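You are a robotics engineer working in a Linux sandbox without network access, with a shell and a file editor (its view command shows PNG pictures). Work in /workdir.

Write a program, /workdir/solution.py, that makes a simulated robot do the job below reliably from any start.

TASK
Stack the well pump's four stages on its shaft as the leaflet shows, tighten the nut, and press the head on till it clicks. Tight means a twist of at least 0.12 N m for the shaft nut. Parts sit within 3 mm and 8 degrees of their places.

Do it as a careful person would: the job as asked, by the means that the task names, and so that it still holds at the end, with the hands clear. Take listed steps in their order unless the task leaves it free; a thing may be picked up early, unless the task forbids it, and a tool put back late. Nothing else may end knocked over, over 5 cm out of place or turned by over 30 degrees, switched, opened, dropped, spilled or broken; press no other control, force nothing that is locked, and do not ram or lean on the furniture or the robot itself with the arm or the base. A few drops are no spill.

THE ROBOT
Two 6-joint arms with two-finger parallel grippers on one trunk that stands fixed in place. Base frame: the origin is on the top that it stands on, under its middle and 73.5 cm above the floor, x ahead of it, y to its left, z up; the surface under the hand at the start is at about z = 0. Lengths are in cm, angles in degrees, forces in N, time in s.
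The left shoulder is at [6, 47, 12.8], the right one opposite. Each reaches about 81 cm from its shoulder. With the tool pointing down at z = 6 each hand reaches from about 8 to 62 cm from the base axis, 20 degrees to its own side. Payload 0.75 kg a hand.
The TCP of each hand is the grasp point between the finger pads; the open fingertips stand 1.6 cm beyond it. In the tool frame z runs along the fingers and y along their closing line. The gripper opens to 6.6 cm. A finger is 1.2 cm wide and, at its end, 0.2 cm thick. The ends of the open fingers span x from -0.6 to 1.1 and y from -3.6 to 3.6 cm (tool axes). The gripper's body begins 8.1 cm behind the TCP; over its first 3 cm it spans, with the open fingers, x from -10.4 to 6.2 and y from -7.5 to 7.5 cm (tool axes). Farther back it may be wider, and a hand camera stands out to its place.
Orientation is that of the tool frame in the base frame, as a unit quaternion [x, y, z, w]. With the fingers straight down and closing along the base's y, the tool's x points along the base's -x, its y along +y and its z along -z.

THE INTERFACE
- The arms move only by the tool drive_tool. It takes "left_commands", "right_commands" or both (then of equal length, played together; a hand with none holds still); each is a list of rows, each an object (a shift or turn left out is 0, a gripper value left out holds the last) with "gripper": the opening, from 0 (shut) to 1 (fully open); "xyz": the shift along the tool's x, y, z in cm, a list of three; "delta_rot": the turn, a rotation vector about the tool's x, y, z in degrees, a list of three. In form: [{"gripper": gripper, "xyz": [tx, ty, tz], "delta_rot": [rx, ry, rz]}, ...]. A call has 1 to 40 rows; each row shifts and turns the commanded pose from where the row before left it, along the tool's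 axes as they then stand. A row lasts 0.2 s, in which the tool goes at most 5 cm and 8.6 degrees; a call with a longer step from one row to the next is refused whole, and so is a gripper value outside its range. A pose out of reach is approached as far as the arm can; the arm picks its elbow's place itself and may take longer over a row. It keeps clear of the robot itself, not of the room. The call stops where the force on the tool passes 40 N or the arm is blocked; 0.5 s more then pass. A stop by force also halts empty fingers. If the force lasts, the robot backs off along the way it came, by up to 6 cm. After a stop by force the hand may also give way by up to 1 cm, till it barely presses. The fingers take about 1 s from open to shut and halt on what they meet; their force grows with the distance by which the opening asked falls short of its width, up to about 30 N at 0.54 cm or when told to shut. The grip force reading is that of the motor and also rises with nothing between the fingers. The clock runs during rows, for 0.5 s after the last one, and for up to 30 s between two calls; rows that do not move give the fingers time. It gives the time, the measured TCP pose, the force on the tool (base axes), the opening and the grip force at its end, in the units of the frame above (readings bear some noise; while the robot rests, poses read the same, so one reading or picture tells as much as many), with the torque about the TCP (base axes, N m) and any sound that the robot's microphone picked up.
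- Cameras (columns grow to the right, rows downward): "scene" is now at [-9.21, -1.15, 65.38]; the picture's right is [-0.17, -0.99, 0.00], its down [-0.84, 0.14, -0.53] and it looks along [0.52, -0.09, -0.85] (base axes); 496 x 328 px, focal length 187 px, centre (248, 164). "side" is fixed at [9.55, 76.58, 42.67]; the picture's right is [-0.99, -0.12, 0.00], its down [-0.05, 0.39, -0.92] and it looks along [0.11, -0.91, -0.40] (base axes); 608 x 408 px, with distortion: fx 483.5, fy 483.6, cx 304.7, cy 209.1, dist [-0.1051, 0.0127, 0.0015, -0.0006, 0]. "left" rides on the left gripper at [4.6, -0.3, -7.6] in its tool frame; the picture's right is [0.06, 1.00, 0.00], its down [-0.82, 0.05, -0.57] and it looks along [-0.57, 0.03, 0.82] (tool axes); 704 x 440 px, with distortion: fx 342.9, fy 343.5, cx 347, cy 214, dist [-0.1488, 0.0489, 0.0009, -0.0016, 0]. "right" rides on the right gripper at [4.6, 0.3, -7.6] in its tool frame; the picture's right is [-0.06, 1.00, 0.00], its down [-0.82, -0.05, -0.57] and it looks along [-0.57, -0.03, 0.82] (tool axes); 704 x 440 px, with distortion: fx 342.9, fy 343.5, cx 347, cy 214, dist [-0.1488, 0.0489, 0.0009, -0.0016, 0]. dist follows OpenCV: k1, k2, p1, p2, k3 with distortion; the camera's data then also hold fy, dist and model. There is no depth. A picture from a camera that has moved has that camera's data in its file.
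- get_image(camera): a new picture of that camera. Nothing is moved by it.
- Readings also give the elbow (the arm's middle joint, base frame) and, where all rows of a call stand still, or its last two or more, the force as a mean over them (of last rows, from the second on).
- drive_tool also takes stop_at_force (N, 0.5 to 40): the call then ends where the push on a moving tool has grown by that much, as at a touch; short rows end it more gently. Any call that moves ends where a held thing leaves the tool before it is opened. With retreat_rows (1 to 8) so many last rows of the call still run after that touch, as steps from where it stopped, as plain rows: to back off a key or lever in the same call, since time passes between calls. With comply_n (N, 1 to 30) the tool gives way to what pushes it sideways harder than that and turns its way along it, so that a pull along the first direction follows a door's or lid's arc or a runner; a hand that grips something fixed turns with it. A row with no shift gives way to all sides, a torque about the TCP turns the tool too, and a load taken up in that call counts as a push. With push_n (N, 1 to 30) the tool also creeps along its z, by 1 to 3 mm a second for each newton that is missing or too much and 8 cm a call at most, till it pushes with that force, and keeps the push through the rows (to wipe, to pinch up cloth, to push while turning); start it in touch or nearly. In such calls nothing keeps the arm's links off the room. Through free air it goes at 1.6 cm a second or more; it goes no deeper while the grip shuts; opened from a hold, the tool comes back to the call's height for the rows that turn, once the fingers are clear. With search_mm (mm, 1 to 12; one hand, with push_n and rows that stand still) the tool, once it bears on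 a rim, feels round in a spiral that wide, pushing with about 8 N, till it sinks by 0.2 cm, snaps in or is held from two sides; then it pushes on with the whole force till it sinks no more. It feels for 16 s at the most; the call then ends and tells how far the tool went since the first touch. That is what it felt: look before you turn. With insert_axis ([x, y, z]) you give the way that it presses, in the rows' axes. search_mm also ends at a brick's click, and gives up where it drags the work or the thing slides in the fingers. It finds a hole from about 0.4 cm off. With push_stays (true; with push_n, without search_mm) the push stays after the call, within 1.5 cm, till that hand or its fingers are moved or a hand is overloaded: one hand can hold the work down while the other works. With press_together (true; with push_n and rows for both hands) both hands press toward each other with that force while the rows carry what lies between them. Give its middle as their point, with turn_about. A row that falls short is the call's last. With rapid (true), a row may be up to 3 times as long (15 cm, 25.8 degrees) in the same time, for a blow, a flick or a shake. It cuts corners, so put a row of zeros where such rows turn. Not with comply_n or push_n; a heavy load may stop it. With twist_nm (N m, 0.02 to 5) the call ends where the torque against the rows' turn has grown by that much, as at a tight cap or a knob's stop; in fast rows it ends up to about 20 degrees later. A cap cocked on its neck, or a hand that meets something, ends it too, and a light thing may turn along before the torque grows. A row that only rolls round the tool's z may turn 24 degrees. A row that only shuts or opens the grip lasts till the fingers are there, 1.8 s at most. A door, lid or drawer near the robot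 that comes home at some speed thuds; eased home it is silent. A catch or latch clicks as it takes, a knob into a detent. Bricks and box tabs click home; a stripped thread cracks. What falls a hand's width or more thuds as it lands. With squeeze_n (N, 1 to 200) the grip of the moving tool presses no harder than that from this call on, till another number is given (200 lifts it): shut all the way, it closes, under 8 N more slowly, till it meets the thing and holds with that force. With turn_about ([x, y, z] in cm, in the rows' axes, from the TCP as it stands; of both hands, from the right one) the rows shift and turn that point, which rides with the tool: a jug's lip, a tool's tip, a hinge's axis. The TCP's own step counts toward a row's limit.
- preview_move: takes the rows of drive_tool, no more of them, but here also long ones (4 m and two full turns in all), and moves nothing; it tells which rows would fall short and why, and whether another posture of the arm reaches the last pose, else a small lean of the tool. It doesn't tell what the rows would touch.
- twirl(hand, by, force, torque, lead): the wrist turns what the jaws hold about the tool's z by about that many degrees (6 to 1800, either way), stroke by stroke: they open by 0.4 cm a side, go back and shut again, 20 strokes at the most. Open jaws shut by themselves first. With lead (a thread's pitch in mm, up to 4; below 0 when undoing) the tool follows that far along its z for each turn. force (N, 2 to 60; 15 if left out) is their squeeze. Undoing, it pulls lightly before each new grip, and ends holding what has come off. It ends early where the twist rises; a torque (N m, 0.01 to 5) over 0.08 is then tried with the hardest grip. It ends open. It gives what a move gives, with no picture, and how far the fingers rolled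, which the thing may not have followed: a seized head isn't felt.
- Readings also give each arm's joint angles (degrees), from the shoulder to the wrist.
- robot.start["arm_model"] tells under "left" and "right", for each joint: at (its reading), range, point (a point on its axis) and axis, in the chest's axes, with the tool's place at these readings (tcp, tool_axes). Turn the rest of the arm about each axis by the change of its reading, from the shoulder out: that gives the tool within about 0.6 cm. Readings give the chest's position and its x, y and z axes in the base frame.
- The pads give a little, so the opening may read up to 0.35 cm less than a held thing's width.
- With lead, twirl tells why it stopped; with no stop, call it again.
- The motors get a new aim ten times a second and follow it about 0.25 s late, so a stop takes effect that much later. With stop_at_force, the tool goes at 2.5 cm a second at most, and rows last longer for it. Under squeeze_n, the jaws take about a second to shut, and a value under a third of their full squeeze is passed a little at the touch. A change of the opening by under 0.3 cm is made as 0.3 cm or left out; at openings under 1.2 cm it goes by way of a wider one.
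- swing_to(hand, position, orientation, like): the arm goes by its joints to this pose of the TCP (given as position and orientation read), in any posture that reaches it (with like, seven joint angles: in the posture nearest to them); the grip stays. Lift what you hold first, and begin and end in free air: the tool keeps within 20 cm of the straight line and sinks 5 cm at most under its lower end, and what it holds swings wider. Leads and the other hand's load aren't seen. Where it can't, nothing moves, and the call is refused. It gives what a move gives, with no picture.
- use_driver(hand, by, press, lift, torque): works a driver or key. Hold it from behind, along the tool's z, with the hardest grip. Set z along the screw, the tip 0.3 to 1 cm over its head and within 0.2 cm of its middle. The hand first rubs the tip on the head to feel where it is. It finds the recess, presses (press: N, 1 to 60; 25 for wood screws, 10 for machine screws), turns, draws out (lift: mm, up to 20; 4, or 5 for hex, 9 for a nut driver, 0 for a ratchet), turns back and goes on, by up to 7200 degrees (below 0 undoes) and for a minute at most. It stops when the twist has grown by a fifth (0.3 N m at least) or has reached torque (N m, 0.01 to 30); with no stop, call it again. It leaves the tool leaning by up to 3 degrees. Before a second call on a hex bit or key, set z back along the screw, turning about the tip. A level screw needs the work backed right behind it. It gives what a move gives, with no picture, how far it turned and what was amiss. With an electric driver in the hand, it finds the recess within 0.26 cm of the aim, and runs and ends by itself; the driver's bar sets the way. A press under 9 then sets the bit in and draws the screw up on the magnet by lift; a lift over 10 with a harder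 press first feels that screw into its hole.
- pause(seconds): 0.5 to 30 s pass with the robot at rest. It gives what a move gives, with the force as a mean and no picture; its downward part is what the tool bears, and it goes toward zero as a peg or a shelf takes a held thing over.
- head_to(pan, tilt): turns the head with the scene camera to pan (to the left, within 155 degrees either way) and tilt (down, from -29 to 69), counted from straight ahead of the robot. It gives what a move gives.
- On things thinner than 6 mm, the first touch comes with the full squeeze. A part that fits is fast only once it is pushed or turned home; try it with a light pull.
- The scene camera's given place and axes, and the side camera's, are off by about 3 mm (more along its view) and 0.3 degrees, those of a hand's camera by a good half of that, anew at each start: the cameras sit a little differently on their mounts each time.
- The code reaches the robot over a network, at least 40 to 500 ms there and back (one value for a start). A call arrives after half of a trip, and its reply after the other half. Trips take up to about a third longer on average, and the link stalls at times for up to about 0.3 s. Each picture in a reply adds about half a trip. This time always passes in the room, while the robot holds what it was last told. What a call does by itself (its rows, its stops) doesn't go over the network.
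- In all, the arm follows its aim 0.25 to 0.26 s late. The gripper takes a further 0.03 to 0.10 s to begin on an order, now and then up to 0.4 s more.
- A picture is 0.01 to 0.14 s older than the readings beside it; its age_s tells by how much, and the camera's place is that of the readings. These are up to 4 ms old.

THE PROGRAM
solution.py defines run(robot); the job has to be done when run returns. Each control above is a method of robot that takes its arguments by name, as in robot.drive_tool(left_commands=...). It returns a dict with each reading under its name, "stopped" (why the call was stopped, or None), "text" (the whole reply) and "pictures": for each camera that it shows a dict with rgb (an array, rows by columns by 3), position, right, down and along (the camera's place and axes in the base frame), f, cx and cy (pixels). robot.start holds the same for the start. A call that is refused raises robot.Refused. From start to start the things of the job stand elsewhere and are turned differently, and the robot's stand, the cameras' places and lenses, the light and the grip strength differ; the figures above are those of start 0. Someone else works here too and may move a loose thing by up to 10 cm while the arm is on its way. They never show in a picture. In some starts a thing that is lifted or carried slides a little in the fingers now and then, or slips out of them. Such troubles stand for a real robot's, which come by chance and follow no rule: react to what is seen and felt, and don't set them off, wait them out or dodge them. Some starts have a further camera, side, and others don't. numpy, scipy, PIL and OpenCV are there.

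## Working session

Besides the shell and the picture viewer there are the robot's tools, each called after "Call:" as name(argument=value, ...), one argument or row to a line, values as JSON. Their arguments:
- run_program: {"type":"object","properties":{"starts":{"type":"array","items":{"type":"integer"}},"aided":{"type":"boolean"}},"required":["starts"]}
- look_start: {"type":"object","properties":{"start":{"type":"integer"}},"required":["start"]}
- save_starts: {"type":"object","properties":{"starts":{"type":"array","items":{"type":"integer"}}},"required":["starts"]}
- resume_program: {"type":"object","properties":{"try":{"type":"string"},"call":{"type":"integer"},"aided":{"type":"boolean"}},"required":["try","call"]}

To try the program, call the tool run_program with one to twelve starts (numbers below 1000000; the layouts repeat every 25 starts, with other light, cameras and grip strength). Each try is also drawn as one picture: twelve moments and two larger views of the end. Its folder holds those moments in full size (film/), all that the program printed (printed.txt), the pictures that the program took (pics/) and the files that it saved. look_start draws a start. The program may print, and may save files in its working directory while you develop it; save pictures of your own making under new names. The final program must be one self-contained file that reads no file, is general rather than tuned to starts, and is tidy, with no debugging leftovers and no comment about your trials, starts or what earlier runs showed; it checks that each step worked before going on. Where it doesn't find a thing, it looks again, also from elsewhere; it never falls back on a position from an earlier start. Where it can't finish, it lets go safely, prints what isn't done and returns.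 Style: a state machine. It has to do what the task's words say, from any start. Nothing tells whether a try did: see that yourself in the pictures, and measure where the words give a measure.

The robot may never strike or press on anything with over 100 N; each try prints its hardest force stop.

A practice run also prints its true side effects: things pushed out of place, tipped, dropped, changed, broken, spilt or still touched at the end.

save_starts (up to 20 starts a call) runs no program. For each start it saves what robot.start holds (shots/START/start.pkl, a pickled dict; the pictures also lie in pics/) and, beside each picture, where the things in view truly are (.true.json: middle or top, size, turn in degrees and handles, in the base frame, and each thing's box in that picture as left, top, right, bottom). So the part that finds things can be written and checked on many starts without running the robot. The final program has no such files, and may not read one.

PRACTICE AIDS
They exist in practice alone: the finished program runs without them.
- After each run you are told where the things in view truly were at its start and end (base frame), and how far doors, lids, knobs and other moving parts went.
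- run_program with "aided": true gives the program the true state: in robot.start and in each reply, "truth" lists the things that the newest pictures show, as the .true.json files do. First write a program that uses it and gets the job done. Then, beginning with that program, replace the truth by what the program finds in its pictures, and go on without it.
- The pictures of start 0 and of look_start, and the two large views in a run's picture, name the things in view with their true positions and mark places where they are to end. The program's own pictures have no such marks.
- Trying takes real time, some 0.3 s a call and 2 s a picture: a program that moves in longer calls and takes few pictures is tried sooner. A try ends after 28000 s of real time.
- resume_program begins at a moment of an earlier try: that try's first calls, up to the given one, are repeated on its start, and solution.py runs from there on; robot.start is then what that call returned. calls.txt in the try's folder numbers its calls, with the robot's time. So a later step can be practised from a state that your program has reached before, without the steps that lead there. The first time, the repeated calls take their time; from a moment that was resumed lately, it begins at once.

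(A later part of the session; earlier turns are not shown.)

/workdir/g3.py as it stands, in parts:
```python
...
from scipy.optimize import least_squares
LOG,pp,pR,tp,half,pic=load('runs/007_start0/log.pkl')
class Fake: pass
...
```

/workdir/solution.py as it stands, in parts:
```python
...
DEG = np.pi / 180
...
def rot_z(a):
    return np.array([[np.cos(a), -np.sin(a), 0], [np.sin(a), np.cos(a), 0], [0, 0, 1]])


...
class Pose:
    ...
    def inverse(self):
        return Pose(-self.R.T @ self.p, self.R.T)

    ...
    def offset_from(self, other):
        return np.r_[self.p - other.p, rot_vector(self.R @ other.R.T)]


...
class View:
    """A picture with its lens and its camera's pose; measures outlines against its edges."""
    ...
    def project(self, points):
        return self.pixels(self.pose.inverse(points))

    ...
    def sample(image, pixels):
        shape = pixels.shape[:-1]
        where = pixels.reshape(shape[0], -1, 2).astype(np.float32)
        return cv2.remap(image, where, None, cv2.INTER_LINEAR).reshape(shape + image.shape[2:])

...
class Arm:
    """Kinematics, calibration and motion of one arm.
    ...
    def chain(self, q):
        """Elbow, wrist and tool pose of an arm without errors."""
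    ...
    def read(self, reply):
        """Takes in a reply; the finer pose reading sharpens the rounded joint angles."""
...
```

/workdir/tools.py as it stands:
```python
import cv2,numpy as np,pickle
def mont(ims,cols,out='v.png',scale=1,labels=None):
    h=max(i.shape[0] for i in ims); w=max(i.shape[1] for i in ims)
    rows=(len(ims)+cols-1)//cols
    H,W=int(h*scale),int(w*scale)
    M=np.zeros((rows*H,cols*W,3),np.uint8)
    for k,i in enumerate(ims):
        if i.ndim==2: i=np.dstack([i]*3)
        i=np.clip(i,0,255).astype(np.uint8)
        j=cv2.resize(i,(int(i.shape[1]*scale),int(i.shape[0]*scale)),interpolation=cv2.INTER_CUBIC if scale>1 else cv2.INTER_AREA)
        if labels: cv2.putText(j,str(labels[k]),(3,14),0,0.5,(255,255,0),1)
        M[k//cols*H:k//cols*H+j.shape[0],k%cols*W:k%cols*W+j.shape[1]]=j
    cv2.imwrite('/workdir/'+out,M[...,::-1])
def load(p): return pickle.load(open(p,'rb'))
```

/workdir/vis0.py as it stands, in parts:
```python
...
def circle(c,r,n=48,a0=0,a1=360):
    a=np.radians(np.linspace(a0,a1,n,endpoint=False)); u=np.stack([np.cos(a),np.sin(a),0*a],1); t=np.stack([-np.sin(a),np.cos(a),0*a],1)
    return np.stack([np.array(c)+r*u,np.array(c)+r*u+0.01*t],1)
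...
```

```bash
cd /workdir && cat > fr.py <<'EOF'
import pickle,numpy as np
from scipy.optimize import least_squares
D=np.pi/180
def sim(log,j,f,tc,sag,td,delay=0.15,step=True):
    out=[]; dt=0.02
    for (t0,a0,q0,*_),(t1,a1,q1,*_) in zip(log,log[1:]):
        q=q0[j]/D; n=len(a1); ts=t1-0.5-0.2*n+delay
        T=np.arange(t0,t1,dt); aim=np.interp(T,ts+0.2*np.arange(n+1),[a0[-1][j]/D]+[a[j]/D for a in a1])
        for a in aim:
            d=a-sag-q; s=min(max(d,-f),f)
            q+=dt*s/tc+(d-s)*(1-np.exp(-dt/td))
        out.append(q-q1[j]/D)
    return np.array(out)
for s in (0,1,4):
    for side,q0,log in pickle.load(open(f'runs/008_start{s}/log.pkl','rb')):
        txt=[]
        for j in range(6):
            r=least_squares(lambda x:np.r_[sim(log,j,*x),0.01*(x[3]-0.15),0.001*(x[1]-6)],[0.4,6,np.mean([(l[1][-1][j]-l[2][j])/D for l in log]),0.15],bounds=([0.01,1,-3,0.02],[3,60,3,1]),loss='soft_l1',f_scale=0.05,max_nfev=15)
            txt.append('f%.2f c%4.1f s%5.2f d%.2f e%.3f'%(*r.x,np.std(r.fun)))
        print(s,side[0],' | '.join(txt))
log=pickle.load(open(f'runs/008_start0/log.pkl','rb'))[0][2]
for l in log: print(l[0],len(l[1]),((l[1][-1]-log[0][1][-1])/D).round(2),((l[1][-1]-l[2])/D).round(2))
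EOF
python3 fr.py
```

```text
0 r f0.16 c20.6 s 0.02 d0.10 e0.089 | f1.08 c23.6 s-1.04 d0.14 e0.191 | f0.31 c28.2 s-0.28 d0.02 e0.193 | f0.16 c23.3 s-0.05 d0.14 e0.161 | f0.09 c16.9 s-0.19 d0.06 e0.149 | f0.19 c33.1 s 0.10 d0.02 e0.108
0 r f0.22 c34.1 s-0.09 d0.02 e0.108 | f0.50 c29.3 s-0.59 d0.23 e0.135 | f0.44 c17.9 s-0.44 d0.02 e0.072 | f0.19 c 9.9 s 0.13 d0.12 e0.083 | f0.16 c18.6 s-0.04 d0.18 e0.103 | f0.21 c35.1 s-0.04 d0.02 e0.145
0 r f0.22 c12.5 s-0.01 d0.02 e0.087 | f0.96 c23.4 s-1.00 d0.03 e0.086 | f0.35 c21.3 s-0.43 d0.40 e0.162 | f0.30 c13.8 s-0.26 d0.02 e0.100 | f0.23 c31.8 s-0.07 d0.14 e0.141 | f0.29 c21.4 s 0.02 d0.03 e0.149
0 l f0.19 c48.9 s-0.00 d0.02 e0.149 | f1.02 c32.5 s-1.17 d0.02 e0.095 | f0.90 c20.3 s-0.60 d0.02 e0.165 | f0.10 c34.0 s-0.06 d0.19 e0.145 | f0.22 c41.7 s 0.10 d0.13 e0.237 | f0.20 c20.9 s 0.04 d0.15 e0.267
0 l f0.35 c15.1 s-0.08 d0.09 e0.266 | f0.47 c29.2 s-0.43 d0.02 e0.108 | f0.55 c13.2 s-0.45 d0.02 e0.134 | f0.17 c25.8 s 0.27 d0.13 e0.122 | f0.32 c47.3 s-0.25 d0.02 e0.214 | f0.42 c35.9 s-0.08 d0.02 e0.296
0 l f0.14 c27.8 s-0.17 d0.02 e0.091 | f0.81 c33.5 s-1.04 d0.14 e0.051 | f0.36 c25.5 s-0.39 d0.03 e0.128 | f0.42 c32.9 s-0.13 d0.02 e0.151 | f0.23 c14.5 s-0.16 d0.05 e0.193 | f0.28 c17.8 s 0.01 d0.04 e0.209
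1 r f0.17 c20.8 s-0.01 d0.02 e0.122 | f0.88 c29.9 s-1.06 d0.22 e0.049 | f0.43 c13.2 s-0.56 d0.05 e0.140 | f0.22 c34.9 s 0.00 d0.18 e0.093 | f0.23 c32.0 s-0.09 d0.03 e0.134 | f0.12 c25.1 s 0.03 d0.02 e0.125
1 r f0.19 c43.6 s-0.07 d0.02 e0.089 | f0.41 c18.9 s-0.54 d0.19 e0.082 | f0.44 c 7.5 s-0.50 d0.02 e0.061 | f0.17 c34.4 s 0.09 d0.02 e0.156 | f0.10 c26.9 s-0.04 d0.29 e0.116 | f0.08 c25.5 s-0.10 d0.12 e0.163
1 r f0.15 c25.9 s-0.00 d0.02 e0.067 | f0.81 c26.6 s-1.10 d0.07 e0.052 | f0.39 c 7.6 s-0.39 d0.14 e0.042 | f0.25 c41.3 s-0.18 d0.16 e0.145 | f0.23 c 7.5 s-0.04 d0.07 e0.111 | f0.17 c34.2 s-0.03 d0.15 e0.180
1 l f0.04 c29.7 s-0.05 d0.02 e0.125 | f0.98 c33.2 s-1.18 d0.02 e0.078 | f0.56 c17.6 s-0.44 d0.09 e0.188 | f0.40 c41.0 s 0.01 d0.02 e0.141 | f0.35 c23.5 s-0.13 d0.14 e0.135 | f0.28 c39.3 s-0.01 d0.05 e0.139
1 l f0.09 c20.5 s-0.04 d0.09 e0.092 | f0.50 c14.0 s-0.35 d0.04 e0.103 | f0.36 c12.7 s-0.54 d0.19 e0.058 | f0.10 c23.2 s 0.17 d0.16 e0.089 | f0.25 c15.5 s-0.07 d0.16 e0.065 | f0.01 c17.6 s-0.14 d0.21 e0.133
1 l f0.13 c37.3 s-0.04 d0.02 e0.091 | f0.81 c35.9 s-0.98 d0.02 e0.076 | f0.44 c12.8 s-0.49 d0.02 e0.073 | f0.18 c17.4 s-0.19 d0.02 e0.134 | f0.32 c25.2 s 0.02 d0.14 e0.132 | f0.01 c17.5 s 0.12 d0.04 e0.141
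4 r f0.10 c19.5 s 0.01 d0.12 e0.100 | f0.87 c28.2 s-1.23 d0.06 e0.065 | f0.34 c29.1 s-0.31 d0.25 e0.160 | f0.17 c21.2 s-0.05 d0.25 e0.151 | f0.26 c37.5 s-0.26 d0.24 e0.126 | f0.20 c24.4 s 0.09 d0.03 e0.152
4 r f0.15 c17.8 s-0.18 d0.02 e0.116 | f0.48 c30.7 s-0.53 d0.15 e0.115 | f0.33 c10.3 s-0.48 d0.07 e0.058 | f0.13 c28.9 s 0.18 d0.03 e0.089 | f0.13 c17.1 s 0.15 d0.02 e0.074 | f0.08 c21.8 s-0.14 d0.02 e0.159
4 r f0.09 c12.9 s 0.05 d0.03 e0.069 | f0.82 c37.1 s-0.96 d0.02 e0.053 | f0.52 c11.3 s-0.42 d0.02 e0.072 | f0.21 c33.0 s-0.34 d0.17 e0.131 | f0.43 c24.1 s-0.04 d0.04 e0.151 | f0.31 c49.2 s 0.10 d0.14 e0.167
4 l f0.13 c24.5 s-0.04 d0.02 e0.117 | f0.85 c34.4 s-1.19 d0.03 e0.089 | f0.36 c 8.4 s-0.39 d0.05 e0.170 | f0.27 c43.0 s 0.01 d0.02 e0.202 | f0.32 c31.5 s-0.20 d0.18 e0.122 | f0.13 c30.4 s-0.05 d0.02 e0.156
4 l f0.14 c42.9 s 0.10 d0.18 e0.171 | f0.48 c34.2 s-0.41 d0.02 e0.131 | f0.67 c12.2 s-0.55 d0.14 e0.128 | f0.17 c31.8 s 0.12 d0.02 e0.144 | f0.27 c19.1 s-0.08 d0.04 e0.136 | f0.32 c24.7 s-0.08 d0.04 e0.253
4 l f0.16 c27.1 s-0.08 d0.02 e0.114 | f0.59 c32.9 s-0.81 d0.21 e0.058 | f0.44 c24.8 s-0.62 d0.02 e0.161 | f0.24 c 1.4 s-0.24 d0.02 e0.145 | f0.25 c13.0 s 0.01 d0.03 e0.156 | f0.16 c32.7 s-0.06 d0.02 e0.192
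11.8 1 [0. 0. 0. 0. 0. 0.] [ 0.27 -0.05 -1.38 -0.02 -0.17 -0.01]
12.6 1 [ 1.5  1.5  1.5 -1.5 -1.5 -1.5] [ 0.28  0.14 -0.59 -0.41 -0.27 -0.01]
14.8 8 [ 1.5  1.5  1.5 -1.5 -1.5 -1.5] [ 0.29  0.1  -0.66 -0.4  -0.25 -0.01]
17.0 8 [ 1.5  1.5  1.5 -1.5 -1.5 -1.5] [ 0.29  0.03 -0.66 -0.4  -0.26 -0.01]
18.2 3 [ 3.5 -0.5  3.5  0.5 -3.5 -3.5] [ 0.13 -1.91  0.05 -0.07 -0.55  0.18]
20.4 8 [ 3.5 -0.5  3.5  0.5 -3.5 -3.5] [ 0.14 -1.86  0.03 -0.07 -0.55  0.19]
21.4 2 [ 3.3 -0.3  3.3  0.7 -3.3 -3.3] [-0.07 -1.63 -0.18  0.1  -0.34  0.17]
22.6 3 [ 2.9 -0.7  2.9  0.3 -2.9 -2.9] [-0.16 -1.97 -0.57  0.14 -0.24  0.03]
23.6 2 [ 1.4  0.8  1.4  1.8 -1.4 -1.4] [ 0.08 -0.48 -0.5  -0.02 -0.34  0.29]
24.6 2 [ 2.2  1.6  2.2  1.  -0.6 -0.6] [ 0.04 -0.48  0.2   0.04  0.04  0.11]
25.6 2 [ 1.9  1.3  1.9  0.7 -0.3 -0.9] [-0.26 -0.77 -0.16  0.14 -0.15 -0.19]
27.8 8 [ 1.9  1.3  1.9  0.7 -0.3 -0.9] [-0.24 -0.8  -0.12  0.12 -0.18 -0.18]
28.8 2 [-0.1  3.3 -0.1 -1.3  1.7  1.1] [ 0.05 -0.68 -0.29 -0.19 -0.16  0.32]
29.8 2 [ 0.   3.2 -0.2 -1.4  1.6  1.2] [ 0.16 -0.9   0.11 -0.22 -0.58  0.41]
30.6 1 [-0.5  2.7 -0.7 -1.9  1.1  0.7] [-0.23 -1.42 -0.3  -0.31 -0.35  0.01]
31.6 2 [ 0.5  1.7 -1.7 -0.9  0.1  1.7] [ 0.14 -2.17 -0.68 -0.11 -0.27  0.39]
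33.8 8 [ 0.5  1.7 -1.7 -0.9  0.1  1.7] [ 0.15 -2.12 -0.56 -0.15 -0.21  0.33]
34.8 2 [-1.   0.2 -0.2  0.6 -1.4  0.2] [-0.06 -2.1  -0.09  0.13 -0.13 -0.1 ]
35.8 2 [-0.7  0.5  0.1  0.3 -1.1 -0.1] [ 0.18 -1.8  -0.08  0.08  0.15 -0.13]
36.8 2 [-1.   0.8 -0.2  0.6 -1.4  0.2] [-0.05 -1.47 -0.4   0.07 -0.14  0.07]
38.0 3 [ 1.  -1.2  1.8  2.6  0.6 -1.8] [ 0.14 -1.87 -0.2   0.18  0.02  0.01]
40.2 8 [ 1.  -1.2  1.8  2.6  0.6 -1.8] [ 0.14 -1.79 -0.25  0.18 -0.03  0.01]
42.4 8 [ 1.  -1.2  1.8  2.6  0.6 -1.8] [ 0.1  -1.74 -0.3   0.18 -0.05 -0.01]
```

```bash
cd /workdir && cat > fr2.py <<'EOF'
import pickle,numpy as np
exec(open('solution.py').read())
class Fake: pass
rb=Fake(); rb.start=pickle.load(open('shots/0/start.pkl','rb'))
for s,k in ((1,0),(4,4)):
    side,q0,log=pickle.load(open(f'runs/008_start{s}/log.pkl','rb'))[k]
    A=Arm(rb,side); B=rot_z(q0[0])
    for a,b in zip(log,log[1:]):
        f=lambda x,y:np.r_[B.T@A.chain(x)[2].offset_from(A.chain(y)[2])[:3]*10,B.T@A.chain(x)[2].offset_from(A.chain(y)[2])[3:]/DEG]
        print(len(b[1]),' daim',' '.join('%5.2f'%x for x in (b[1][-1]-a[1][-1])/DEG),' dq',' '.join('%5.2f'%x for x in (b[2]-a[2])/DEG),' lag',' '.join('%5.2f'%x for x in (b[1][-1]-b[2])/DEG),' err',' '.join('%5.1f'%x for x in f(b[2],b[1][-1])))
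    print()
EOF
python3 fr2.py; cat dev/e4.py | head -50
```

```text
1  daim  1.50  1.50  1.50 -1.50 -1.50 -1.50  dq  1.66  1.24  0.98 -1.41 -1.91 -1.38  lag  0.13  0.04 -0.54 -0.40  0.06  0.08  err  -1.7  -0.1  -3.3   0.4   0.5  -0.1
8  daim  0.00  0.00  0.00  0.00  0.00  0.00  dq  0.00  0.23  0.03 -0.17 -0.00  0.02  lag  0.13 -0.20 -0.57 -0.23  0.06  0.05  err  -1.5  -0.6  -5.8   0.2   0.7  -0.1
8  daim  0.00  0.00  0.00  0.00  0.00  0.00  dq  0.01  0.02  0.03  0.00 -0.00  0.00  lag  0.12 -0.22 -0.60 -0.24  0.06  0.05  err  -1.6  -0.5  -6.2   0.2   0.8  -0.1
3  daim  2.00 -2.00  2.00  2.00 -2.00 -2.00  dq  2.21 -0.36  1.57  1.57 -1.52 -1.66  lag -0.09 -1.86 -0.16  0.20 -0.42 -0.30  err   0.3   0.3 -20.0  -0.2   2.4  -0.2
8  daim  0.00  0.00  0.00  0.00  0.00  0.00  dq -0.00 -0.08  0.09 -0.00 -0.06 -0.00  lag -0.09 -1.78 -0.26  0.20 -0.37 -0.29  err   0.1   0.3 -19.8  -0.2   2.4  -0.2
2  daim -0.20  0.20 -0.20  0.20  0.20  0.20  dq -0.08 -0.03  0.04  0.19 -0.13 -0.12  lag -0.20 -1.54 -0.50  0.21 -0.03  0.03  err  -0.1   1.4 -18.6  -0.3   2.1   0.2
3  daim -0.40 -0.40 -0.40 -0.40  0.40  0.40  dq -0.38 -0.07  0.02 -0.20  0.35  0.34  lag -0.22 -1.88 -0.91  0.01  0.02  0.09  err  -0.8   2.1 -24.6  -0.2   2.8   0.3
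2  daim -1.50  1.50 -1.50  1.50  1.50  1.50  dq -1.52 -0.02 -1.55  1.03  1.56  1.65  lag -0.20 -0.36 -0.87  0.47 -0.04 -0.06  err  -2.6   0.5  -9.6  -0.5   1.2   0.2
2  daim  0.80  0.80  0.80 -0.80  0.80  0.80  dq  0.38  0.62  0.30 -0.10  0.33  0.35  lag  0.22 -0.17 -0.37 -0.23  0.44  0.39  err   0.3  -1.5  -3.5   0.0   0.1   0.1
2  daim -0.30 -0.30 -0.30 -0.30  0.30 -0.30  dq -0.03  0.03  0.06 -0.43  0.62  0.04  lag -0.05 -0.50 -0.73 -0.09  0.12  0.05  err  -1.6   0.7  -9.6   0.0   1.1   0.1
8  daim  0.00  0.00  0.00  0.00  0.00  0.00  dq -0.02  0.01 -0.01  0.01 -0.01 -0.01  lag -0.03 -0.51 -0.71 -0.11  0.13  0.06  err  -1.6   0.6  -9.6   0.0   1.1   0.1
2  daim -2.00  2.00 -2.00 -2.00  2.00  2.00  dq -2.18  1.73 -1.61 -1.99  2.06  1.91  lag  0.15 -0.24 -1.11 -0.12  0.07  0.15  err  -3.5  -1.1  -9.7   0.1   1.3  -0.0
2  daim  0.10 -0.10 -0.10 -0.10 -0.10  0.10  dq  0.04  0.03 -0.26 -0.11  0.12  0.05  lag  0.21 -0.37 -0.95 -0.11 -0.16  0.21  err  -3.5  -1.7 -10.3   0.0   1.5  -0.0
1  daim -0.50 -0.50 -0.50 -0.50 -0.50 -0.50  dq -0.10  0.00 -0.30 -0.33 -0.52 -0.10  lag -0.19 -0.87 -1.15 -0.28 -0.14 -0.19  err  -3.4   2.8 -16.6   0.4   2.1   0.0
2  daim  1.00 -1.00 -1.00  1.00 -1.00  1.00  dq  0.89 -0.09 -1.22  0.31 -0.96  0.92  lag -0.09 -1.79 -0.93  0.41 -0.18 -0.12  err  -1.2  -0.4 -24.4  -0.4   2.9  -0.0
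8  daim  0.00  0.00  0.00  0.00  0.00  0.00  dq  0.01 -0.08 -0.05  0.11 -0.13 -0.01  lag -0.09 -1.70 -0.88  0.30 -0.05 -0.11  err  -0.7  -0.0 -23.0  -0.3   2.6   0.0
2  daim -1.50 -1.50  1.50  1.50 -1.50 -1.50  dq -1.53 -1.11  0.51  1.62 -1.10 -1.56  lag -0.07 -2.09  0.12  0.18 -0.45 -0.05  err   2.0   0.1 -20.7  -0.1   2.4   0.0
2  daim  0.30  0.30  0.30 -0.30  0.30 -0.30  dq  0.03 -0.09  0.29  0.08  0.00 -0.33  lag  0.20 -1.71  0.13 -0.20 -0.15 -0.02  err   2.3  -1.4 -16.2   0.2   1.7  -0.2
2  daim -0.30  0.30 -0.30  0.30 -0.30  0.30  dq  0.00 -0.04  0.07  0.00 -0.13  0.00  lag -0.10 -1.37 -0.24  0.09 -0.32  0.27  err   0.2   0.7 -15.8  -0.2   1.9   0.3
3  daim  2.00 -2.00  2.00  2.00  2.00 -2.00  dq  2.05 -1.44  1.93  2.02  1.41 -1.79  lag -0.15 -1.93 -0.16  0.07  0.27  0.06  err   2.9   1.3 -19.3  -0.1   1.8   0.2
8  daim  0.00  0.00  0.00  0.00  0.00  0.00  dq -0.00 -0.04  0.00 -0.00  0.09 -0.00  lag -0.15 -1.89 -0.17  0.08  0.17  0.06  err   2.5   1.2 -19.1  -0.1   1.9   0.2
8  daim  0.00  0.00  0.00  0.00  0.00  0.00  dq -0.02 -0.12  0.11  0.02  0.02 -0.01  lag -0.13 -1.77 -0.28  0.06  0.16  0.07  err   2.0   1.1 -18.7  -0.1   1.9   0.2

1  daim  1.50 -1.50 -1.50  1.50  1.50 -1.50  dq  1.09 -1.67 -0.32  1.68  0.89 -1.87  lag  0.31 -0.64 -1.08  0.27  0.14  0.04  err  -4.7  -2.5  -9.8  -0.3   1.6  -0.2
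8  daim  0.00  0.00  0.00  0.00  0.00  0.00  dq -0.03 -0.03 -0.16  0.04  0.12  0.02  lag  0.34 -0.60 -0.92  0.23  0.02  0.03  err  -4.2  -2.4  -8.7  -0.3   1.5  -0.2
8  daim  0.00  0.00  0.00  0.00  0.00  0.00  dq  0.01 -0.02 -0.12 -0.00  0.08 -0.04  lag  0.32 -0.58 -0.81  0.24 -0.06  0.07  err  -3.9  -2.3  -8.0  -0.3   1.4  -0.1
2  daim  2.00  2.00  2.00 -2.00  2.00  2.00  dq  2.01  1.34  1.16 -1.70  2.13  1.81  lag  0.31  0.08  0.03 -0.06 -0.19  0.25  err   0.0  -1.2   0.6   0.0  -0.0  -0.0
8  daim  0.00  0.00  0.00  0.00  0.00  0.00  dq  0.01  0.04  0.11 -0.02  0.03 -0.01  lag  0.30  0.05 -0.08 -0.04 -0.22  0.26  err  -0.7  -1.2  -0.2   0.0   0.1   0.0
3  daim -0.20 -0.20 -0.20 -0.20 -0.20  0.20  dq  0.00  0.02  0.04  0.02  0.03  0.22  lag  0.10 -0.18 -0.31 -0.26 -0.45  0.24  err  -3.0   0.4  -2.4   0.2   0.8   0.2
3  daim -0.40  0.40  0.40  0.40 -0.40 -0.40  dq -0.31  0.28 -0.02  0.00 -0.40 -0.19  lag  0.01 -0.06  0.11  0.14 -0.45  0.03  err  -1.0  -0.0  -0.0  -0.1   0.3   0.3
1  daim -1.50 -1.50  1.50 -1.50 -1.50  1.50  dq -1.21 -0.65  1.31 -1.60 -1.54  1.99  lag -0.28 -0.91  0.30  0.24 -0.41 -0.46  err  -0.4   1.1  -3.2  -0.1   1.1   0.1
1  daim  0.80 -0.80 -0.80  0.80  0.80 -0.80  dq  0.50 -1.14  0.08  0.62  0.37 -0.87  lag  0.03 -0.57 -0.58  0.42  0.02 -0.38  err  -3.3  -1.3  -6.4  -0.3   1.2  -0.2
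3  daim -0.30  0.30 -0.30 -0.30 -0.30 -0.30  dq -0.30 -0.13  0.01 -0.08 -0.13 -0.51  lag  0.02 -0.14 -0.89  0.21 -0.15 -0.17  err  -5.4  -0.7  -5.9  -0.2   1.2  -0.0
8  daim  0.00  0.00  0.00  0.00  0.00  0.00  dq  0.02  0.01 -0.09 -0.01 -0.00 -0.05  lag  0.01 -0.16 -0.79  0.21 -0.15 -0.12  err  -4.9  -0.6  -5.4  -0.2   1.1   0.0
1  daim -2.00 -2.00 -2.00 -2.00 -2.00  2.00  dq -1.86 -1.11 -2.03 -1.75 -1.83  1.62  lag -0.13 -1.05 -0.77 -0.03 -0.31  0.25  err  -4.8   1.0 -10.2  -0.0   2.0   0.5
1  daim  0.10  0.10  0.10  0.10 -0.10 -0.10  dq  0.01  0.01 -0.17 -0.05 -0.21  0.08  lag -0.05 -0.96 -0.49  0.11 -0.20  0.07  err  -3.1   0.1  -8.2  -0.1   1.6   0.2
1  daim  0.50  0.50 -0.50  0.50  0.50 -0.50  dq  0.42 -0.03 -0.01  0.07 -0.03 -0.02  lag  0.04 -0.43 -0.98  0.54  0.32 -0.41  err  -4.0  -1.9  -8.3  -0.4   1.2  -0.3
3  daim -1.00  1.00 -1.00  1.00  1.00 -1.00  dq -0.97  0.47 -0.74  1.46  0.90 -1.43  lag  0.01  0.10 -1.24  0.09  0.42  0.02  err  -5.0  -0.6  -6.6  -0.1   0.8  -0.1
8  daim  0.00  0.00  0.00  0.00  0.00  0.00  dq  0.00  0.02 -0.09  0.02 -0.01 -0.03  lag  0.01  0.07 -1.16  0.06  0.43  0.04  err  -4.5  -0.6  -6.2  -0.1   0.7  -0.1
3  daim  1.50  1.50  1.50  1.50  1.50  1.50  dq  1.37  1.73  0.47  1.31  1.73  1.41  lag  0.14 -0.16 -0.12  0.26  0.21  0.13  err   0.1  -1.5  -1.7  -0.3   0.0  -0.0
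3  daim -0.30 -0.30 -0.30  0.30 -0.30 -0.30  dq -0.21 -0.03  0.04  0.47  0.06 -0.32  lag  0.05 -0.43 -0.47  0.08 -0.15  0.15  err  -2.9  -0.4  -5.0  -0.1   1.0   0.2
3  daim -0.30 -0.30 -0.30 -0.30 -0.30 -0.30  dq -0.31  0.02 -0.06 -0.08 -0.10 -0.52  lag  0.06 -0.75 -0.71 -0.13 -0.35  0.37  err  -4.7   0.3  -7.9   0.1   1.7   0.4
1  daim -2.00 -2.00 -2.00 -2.00 -2.00 -2.00  dq -1.38 -2.20 -1.40 -2.39 -2.20 -0.96  lag -0.56 -0.55 -1.31  0.25 -0.15 -0.68  err  -7.3   2.6 -11.4   0.1   2.2   0.1
8  daim  0.00  0.00  0.00  0.00  0.00  0.00  dq -0.04 -0.08 -0.16 -0.17 -0.02 -0.02  lag -0.52 -0.47 -1.15  0.43 -0.13 -0.65  err  -6.5   2.0 -10.2  -0.1   2.0   0.1
8  daim  0.00  0.00  0.00  0.00  0.00  0.00  dq -0.02  0.01 -0.11  0.01 -0.01 -0.00  lag -0.50 -0.49 -1.04  0.42 -0.13 -0.65  err  -5.9   1.9  -9.6  -0.1   1.9   0.1

np.set_printoptions(precision=2,suppress=True,linewidth=220)
class JA:
    def __init__(s,robot,side):
        s.robot=robot; s.side=side; s.K=Kin(robot.start,side); s.take(robot.start); s.qc=s.q.copy()
    def take(s,r):
        s.r=r; s.p=np.array(r[s.side+'_position'],float); s.R=Rot.from_quat(r[s.side+'_orientation']).as_matrix()
        q=joints(r,s.side)
        p,R,J,_,_=s.K.fk(q,True); W=np.diag([1/.005]*3+[1/.0007]*3)
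        A=np.vstack([W@J,np.eye(6)/.0005]); s.q=q+np.linalg.lstsq(A,np.r_[W@np.r_[s.p-p,Rot.from_matrix(s.R@R.T).as_rotvec()],np.zeros(6)],rcond=None)[0]
    def swing(s,p,R):
        r=s.robot.swing_to(hand=s.side,position=list(map(float,p)),orientation=Rot.from_matrix(R).as_quat().tolist()); s.take(r); s.qc=s.K.ik(np.array(p,float),R,s.q); return r
    def drive(s,Q,**k):
        rows=[]; p,R=s.K.fk(s.qc)
        for q in Q:
            a,B=s.K.fk(q); rows.append({'xyz':(R.T@(a-p)).tolist(),'delta_rot':Rot.from_matrix(R.T@B).as_rotvec(degrees=True).tolist()}); p,R=a,B
        s.qc=Q[-1].copy(); r=s.robot.drive_tool(**{s.side+'_commands':rows},**k); s.take(r); return r
    def err(s): return np.degrees(s.qc-s.q)
def run(robot):
    A=JA(robot,'right')
    print(robot.preview_move(right_commands=[{'xyz':[0,0,-1]}])['text'])
    print(robot.preview_move(right_commands=[{'xyz':[-30,20,-1]}])['text'])
    r=A.swing([34,-14,24],rz(50)@DOWN@ry(-20)); print(r['t'],A.err())
    r=A.swing([34,-14,24],rz(50)@DOWN@ry(-20)); print(r['t'],A.err())
    for j in range(6):
        q0=A.qc.copy(); o=[]
        for d in (1.5,1.2,.9,.6,.3,0,-.3,-.6,-.9,-.6,-.3,0,.3,.6,0):
            q=q0.copy(); q[j]+=np.radians(d); A.drive([q]); o.append(A.err()[j])
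        print('joint',j,np.array(o))
    for p,yaw,t in (([34,-14,24],50,20),([35,-10,22],50,35),([25,-25,8],0,0),([47,-20,8],30,20),([20,-32,8],0,0)):
        A.swing([A.p[0],A.p[1],24],A.R) if A.p[2]<20 else 0
        A.swing([p[0],p[1],24],rz(yaw)@DOWN@ry(-t)) if p[2]<20 else 0
        A.swing(p,rz(yaw)@DOWN@ry(-t)); print('at',p,np.degrees(A.q),'err',A.err())
        q0=A.qc.copy(); pat=np.radians([0,1,-1,0,.7,0])
        for s in (1,-1):
            A.drive([q0+s*np.radians([1,1.5,1.5,1,1.5,1]),q0]); e0=A.err()
            A.drive([q0+pat*a*(-1)**i for i,a in enumerate(np.linspace(1.3,.3,10))]+[q0]); print('  before',e0,'after',A.err(),A.p-p)
        o=[]
        for k in range(1,7):
            P=np.array(p)-[0,0,.4*k]; A.drive([A.K.ik(P,rz(yaw)@DOWN@ry(-t),A.qc)]); print('   down',A.err(),A.p-P)
    A.swing([30,-25,24],DOWN)
    for r in (52,53,54,54.5,55):
        P=np.array([6+r*.7,-47+r*.714,19.2])
        try: print(r,robot.preview_move(right_commands=[{'xyz':(DOWN.T@(P-[30,-25,24])).tolist()}])['text'][:200])
        except Exception as e: print(e)
```

```bash
cd /workdir && python3 - <<'EOF'
from tools import *
import numpy as np
L=load('runs/004_start0/log.pkl')
def c(i,x,y,h): 
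    im=cv2.copyMakeBorder(L[i]['pic']['rgb'],100,100,100,100,0)[y+100-h:y+100+h,x+100-h:x+100+h]
    return cv2.resize((im/255.)**0.7*255,(480,480),interpolation=cv2.INTER_CUBIC)
mont([c(9,375,120,85),c(10,380,90,90),c(16,355,335,80),c(11,350,105,90),c(9,432,275,60),c(13,350,115,90),c(14,285,322,70),c(19,330,115,80),c(15,347,122,40),c(16,355,95,40),c(23,340,132,35),c(25,325,110,40),c(21,335,122,45),c(20,247,310,28),c(10,443,275,65),c(6,350,300,110)],4)
EOF
```

```text
(no output)
```

View /workdir/v.png

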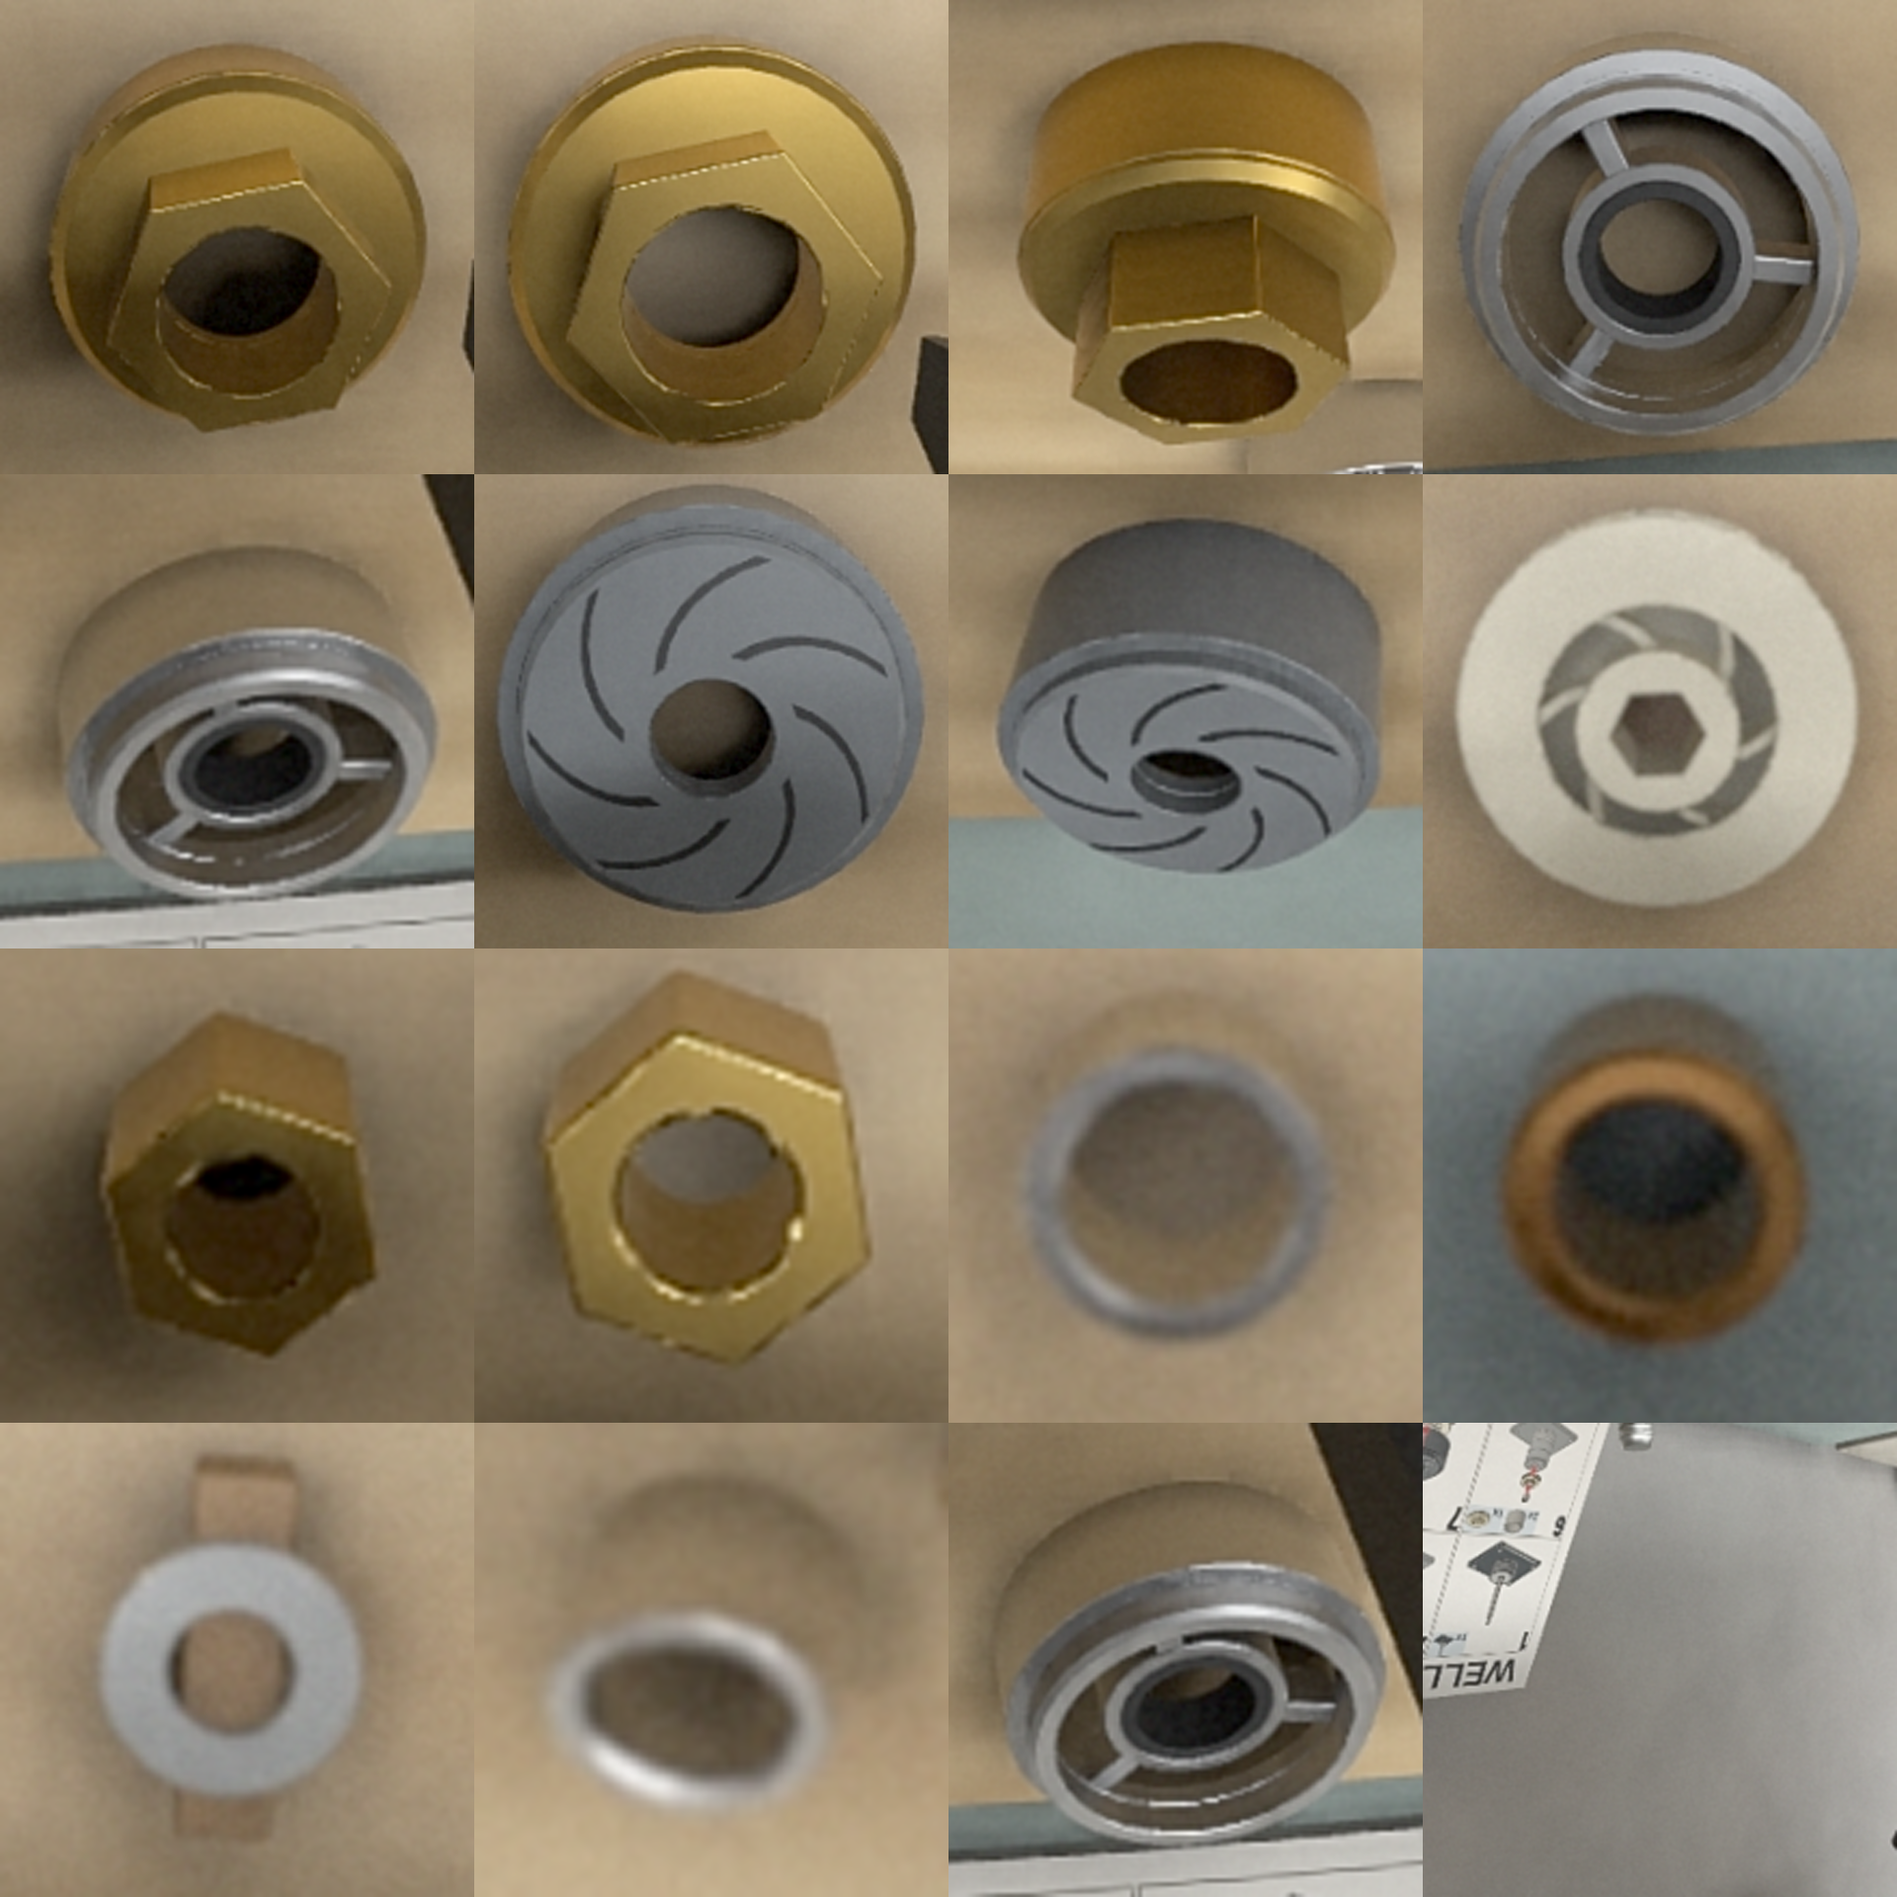

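```bash
cd /workdir
cut -c1-200 runs/006_start0/printed.txt | sed -n 8,70p
```

```text
joint 3 [ 0.04 -0.08 -0.34 -0.39 -0.14 -0.16 -0.18 -0.28 -0.37 -0.06 -0.06  0.24 -0.07  0.23 -0.16]
joint 4 [-0.04 -0.14 -0.4  -0.31 -0.09 -0.3   0.19 -0.11  0.01  0.37  0.26  0.58  0.46  0.04 -0.39]
joint 5 [-0.07 -0.07 -0.37 -0.34 -0.43 -0.45  0.26 -0.07  0.02  0.36  0.42  0.37  0.26  0.36 -0.03]
at [34, -14, 24] [49.53  1.64 89.39  0.2  70.11 -0.42] err [ 0.09 -0.68 -0.5  -0.06  0.09 -0.03]
  before [-0.15 -1.01 -1.3  -0.24 -0.02 -0.16] after [ 0.02 -0.82 -0.6   0.14  0.11 -0.03] [ 0.04 -0.05 -0.99]
  before [ 0.47 -0.76 -0.43  0.06  0.17  0.46] after [ 0.01 -0.86 -0.79  0.14  0.22 -0.18] [ 0.02 -0.06 -1.13]
   down [ 0.01 -0.82 -0.43  0.14  0.13 -0.18] [ 0.07  0.   -0.88]
   down [ 0.01 -0.82 -0.36  0.14  0.08 -0.18] [ 0.07  0.   -0.84]
   down [-0.   -0.81 -0.4   0.13  0.08 -0.19] [ 0.04 -0.01 -0.86]
   down [ 0.   -0.77 -0.52  0.12  0.18 -0.14] [ 0.03 -0.03 -0.89]
   down [-0.   -0.71 -0.49  0.13  0.07 -0.16] [ 0.   -0.06 -0.84]
   down [-0.   -0.65 -0.65  0.14  0.22 -0.22] [-0.02 -0.09 -0.88]
at [35, -10, 22] [52.42  1.46 98.66 -1.76 47.07  3.11] err [ 0.1  -1.56 -0.05 -0.22 -0.5   0.28]
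  before [ 0.25 -1.53 -0.95 -0.5  -0.39  0.47] after [-0.09 -1.21 -0.59  0.25 -0.03 -0.21] [-0.04 -0.03 -1.41]
  before [ 0.21 -0.51  0.01  0.21  0.08  0.29] after [ 0.13 -0.8  -0.68  0.03  0.07 -0.1 ] [ 0.02 -0.16 -1.13]
   down [ 0.13 -0.72 -0.38  0.01  0.06 -0.03] [ 0.08 -0.08 -0.85]
   down [ 0.11 -0.6  -0.11 -0.04 -0.19 -0.03] [ 0.06 -0.06 -0.61]
   down [ 0.12 -0.45 -0.2  -0.05 -0.07 -0.1 ] [ 0.05 -0.08 -0.52]
   down [ 0.11 -0.31 -0.08 -0.09 -0.08 -0.05] [ 0.05 -0.05 -0.33]
   down [ 0.11 -0.22 -0.24 -0.1  -0.03 -0.09] [ 0.01 -0.1  -0.36]
   down [ 0.11 -0.16 -0.13 -0.16 -0.   -0.09] [ 0.02 -0.06 -0.22]
at [25, -25, 8] [ 49.2   -5.16 125.7    0.11  59.58  48.99] err [-0.03  0.01 -0.03 -0.06 -0.07  0.11]
  before [-0.04 -1.14 -0.97 -0.17  0.03  0.19] after [-0.07 -0.57 -0.46  0.02 -0.22  0.19] [-0.29 -0.29 -0.49]
  before [ 0.29 -0.1   0.06  0.08  0.13  0.32] after [-0.03 -0.54 -0.41 -0.05 -0.28 -0.1 ] [-0.28 -0.28 -0.45]
   down [-0.02 -0.29  0.04 -0.03 -0.31 -0.11] [-0.09 -0.07 -0.13]
   down [-0.01 -0.35  0.35 -0.02 -0.41 -0.1 ] [ 0.02  0.04 -0.02]
   down [-0.01 -0.56  0.31 -0.02 -0.17 -0.1 ] [ 0.05  0.07 -0.15]
   down [-0.02 -0.45  0.27 -0.02 -0.25 -0.  ] [ 0.01  0.04 -0.11]
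   down [-0.02 -0.3   0.24 -0.02 -0.38 -0.  ] [-0.02  0.   -0.05]
   down [-0.01 -0.37  0.2  -0.01 -0.22 -0.  ] [ 0.    0.01 -0.11]
at [47, -20, 8] [34.02 18.53 96.65 -1.89 45.32  4.84] err [-0.11 -0.22 -0.04  0.02 -0.12  0.11]
  before [-0.32 -1.4  -0.55 -0.19 -0.46 -0.06] after [-0.03 -1.36 -0.46 -0.08  0.09 -0.13] [-0.32 -0.16 -1.42]
  before [-0.26 -0.8   0.3   0.46 -0.03 -0.54] after [-0.09 -1.17 -0.37  0.03 -0.33 -0.06] [-0.39 -0.18 -1.25]
   down [-0.1  -0.82 -0.02 -0.   -0.58 -0.02] [-0.28 -0.09 -0.78]
   down [-0.1  -0.55  0.08 -0.01 -0.53  0.01] [-0.2  -0.03 -0.48]
   down [-0.01 -0.22  0.1  -0.04 -0.5   0.14] [-0.12 -0.06 -0.19]
   down [-0.   -0.34  0.28 -0.06 -0.58  0.17] [-0.07 -0.03 -0.2 ]
   down [-0.   -0.29  0.33 -0.09 -0.61  0.13] [-0.05 -0.01 -0.13]
   down [-0.04  0.05  0.23 -0.01 -0.57  0.07] [-0.06  0.    0.11]
at [20, -32, 8] [ 47.12 -21.53 141.24  -0.07  60.52  47.21] err [-0.16 -0.06  0.15  0.11 -0.28 -0.32]
  before [-0.41 -0.5  -1.09  0.02 -0.16 -0.52] after [-0.12 -0.6  -0.31  0.11  0.22 -0.24] [-0.12 -0.11 -0.35]
  before [0.4  0.11 0.18 0.25 0.15 0.18] after [ 0.13 -0.3  -0.34 -0.02  0.02 -0.04] [-0.13 -0.19 -0.26]
   down [ 0.15 -0.02  0.12  0.01 -0.35 -0.03] [ 0.01 -0.07  0.05]
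   down [ 0.15  0.04  0.08  0.03 -0.26 -0.  ] [ 0.02 -0.07  0.05]
   down [ 0.13  0.09  0.02  0.02 -0.34 -0.01] [-0.03 -0.11  0.05]
   down [ 0.13  0.06  0.22  0.02 -0.42 -0.01] [ 0.04 -0.03  0.11]
   down [ 0.14  0.08  0.21  0.03 -0.51 -0.01] [ 0.02 -0.06  0.12]
   down [ 0.11  0.04  0.24  0.01 -0.44 -0.02] [ 0.03 -0.02  0.12]
52 every row is in reach
53 every row is in reach
54 every row is in reach
54.5 every row is in reach
55 every row is in reach
```

```bash
cd /workdir && cat > g4.py <<'EOF'
import pickle
exec(open('solution.py').read())
from tools import *; from dbg import *
LOG,pp,pR,tp,half,pic=load('runs/007_start0/log.pkl')
P=Pose(pp,pR)
ims=[]
S=[l for l in LOG if l['name']=='survey']
for k,(x0,x1,y0,y1),z in ((9,(0,20,8,36),1.2),(7,(0,20,8,36),1.2),(8,(-14,6,20,48),1.2),(11,(-14,6,20,48),1.2),(2,(-10,10,-56,-28),1.2),(5,(-10,10,-56,-28),1.2)):
    v=View(S[k]['pic'])
    xs,ys=np.arange(x0,x1,0.033),np.arange(y0,y1,0.033)
    G=np.stack([*np.meshgrid(xs,ys),np.full((len(ys),len(xs)),z)],-1)
    im=v.sample(v.rgb,v.project(P(G))).copy()
    for x in range(x0,x1,2):
        cv2.putText(im,str(x),(int((x-x0)/0.033),12),0,0.4,(255,255,0),1)
        for y in range(y0,y1,2): cv2.circle(im,(int((x-x0)/0.033),int((y-y0)/0.033)),1,(255,0,0),-1)
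    for y in range(y0,y1,2): cv2.putText(im,str(y),(2,int((y-y0)/0.033)),0,0.4,(255,255,0),1)
    ims.append(im); print(P.inverse(v.pose.p).round(1))
mont(ims,3)
EOF
python3 g4.py
```

```text
[ 3.5 27.3 30.7]
[-13.9  15.1  29.8]
[-15.6  26.3  30.5]
[-14.4  38.7  30.7]
[-17.  -25.5  31.2]
[-16.5 -35.5  31.3]
```

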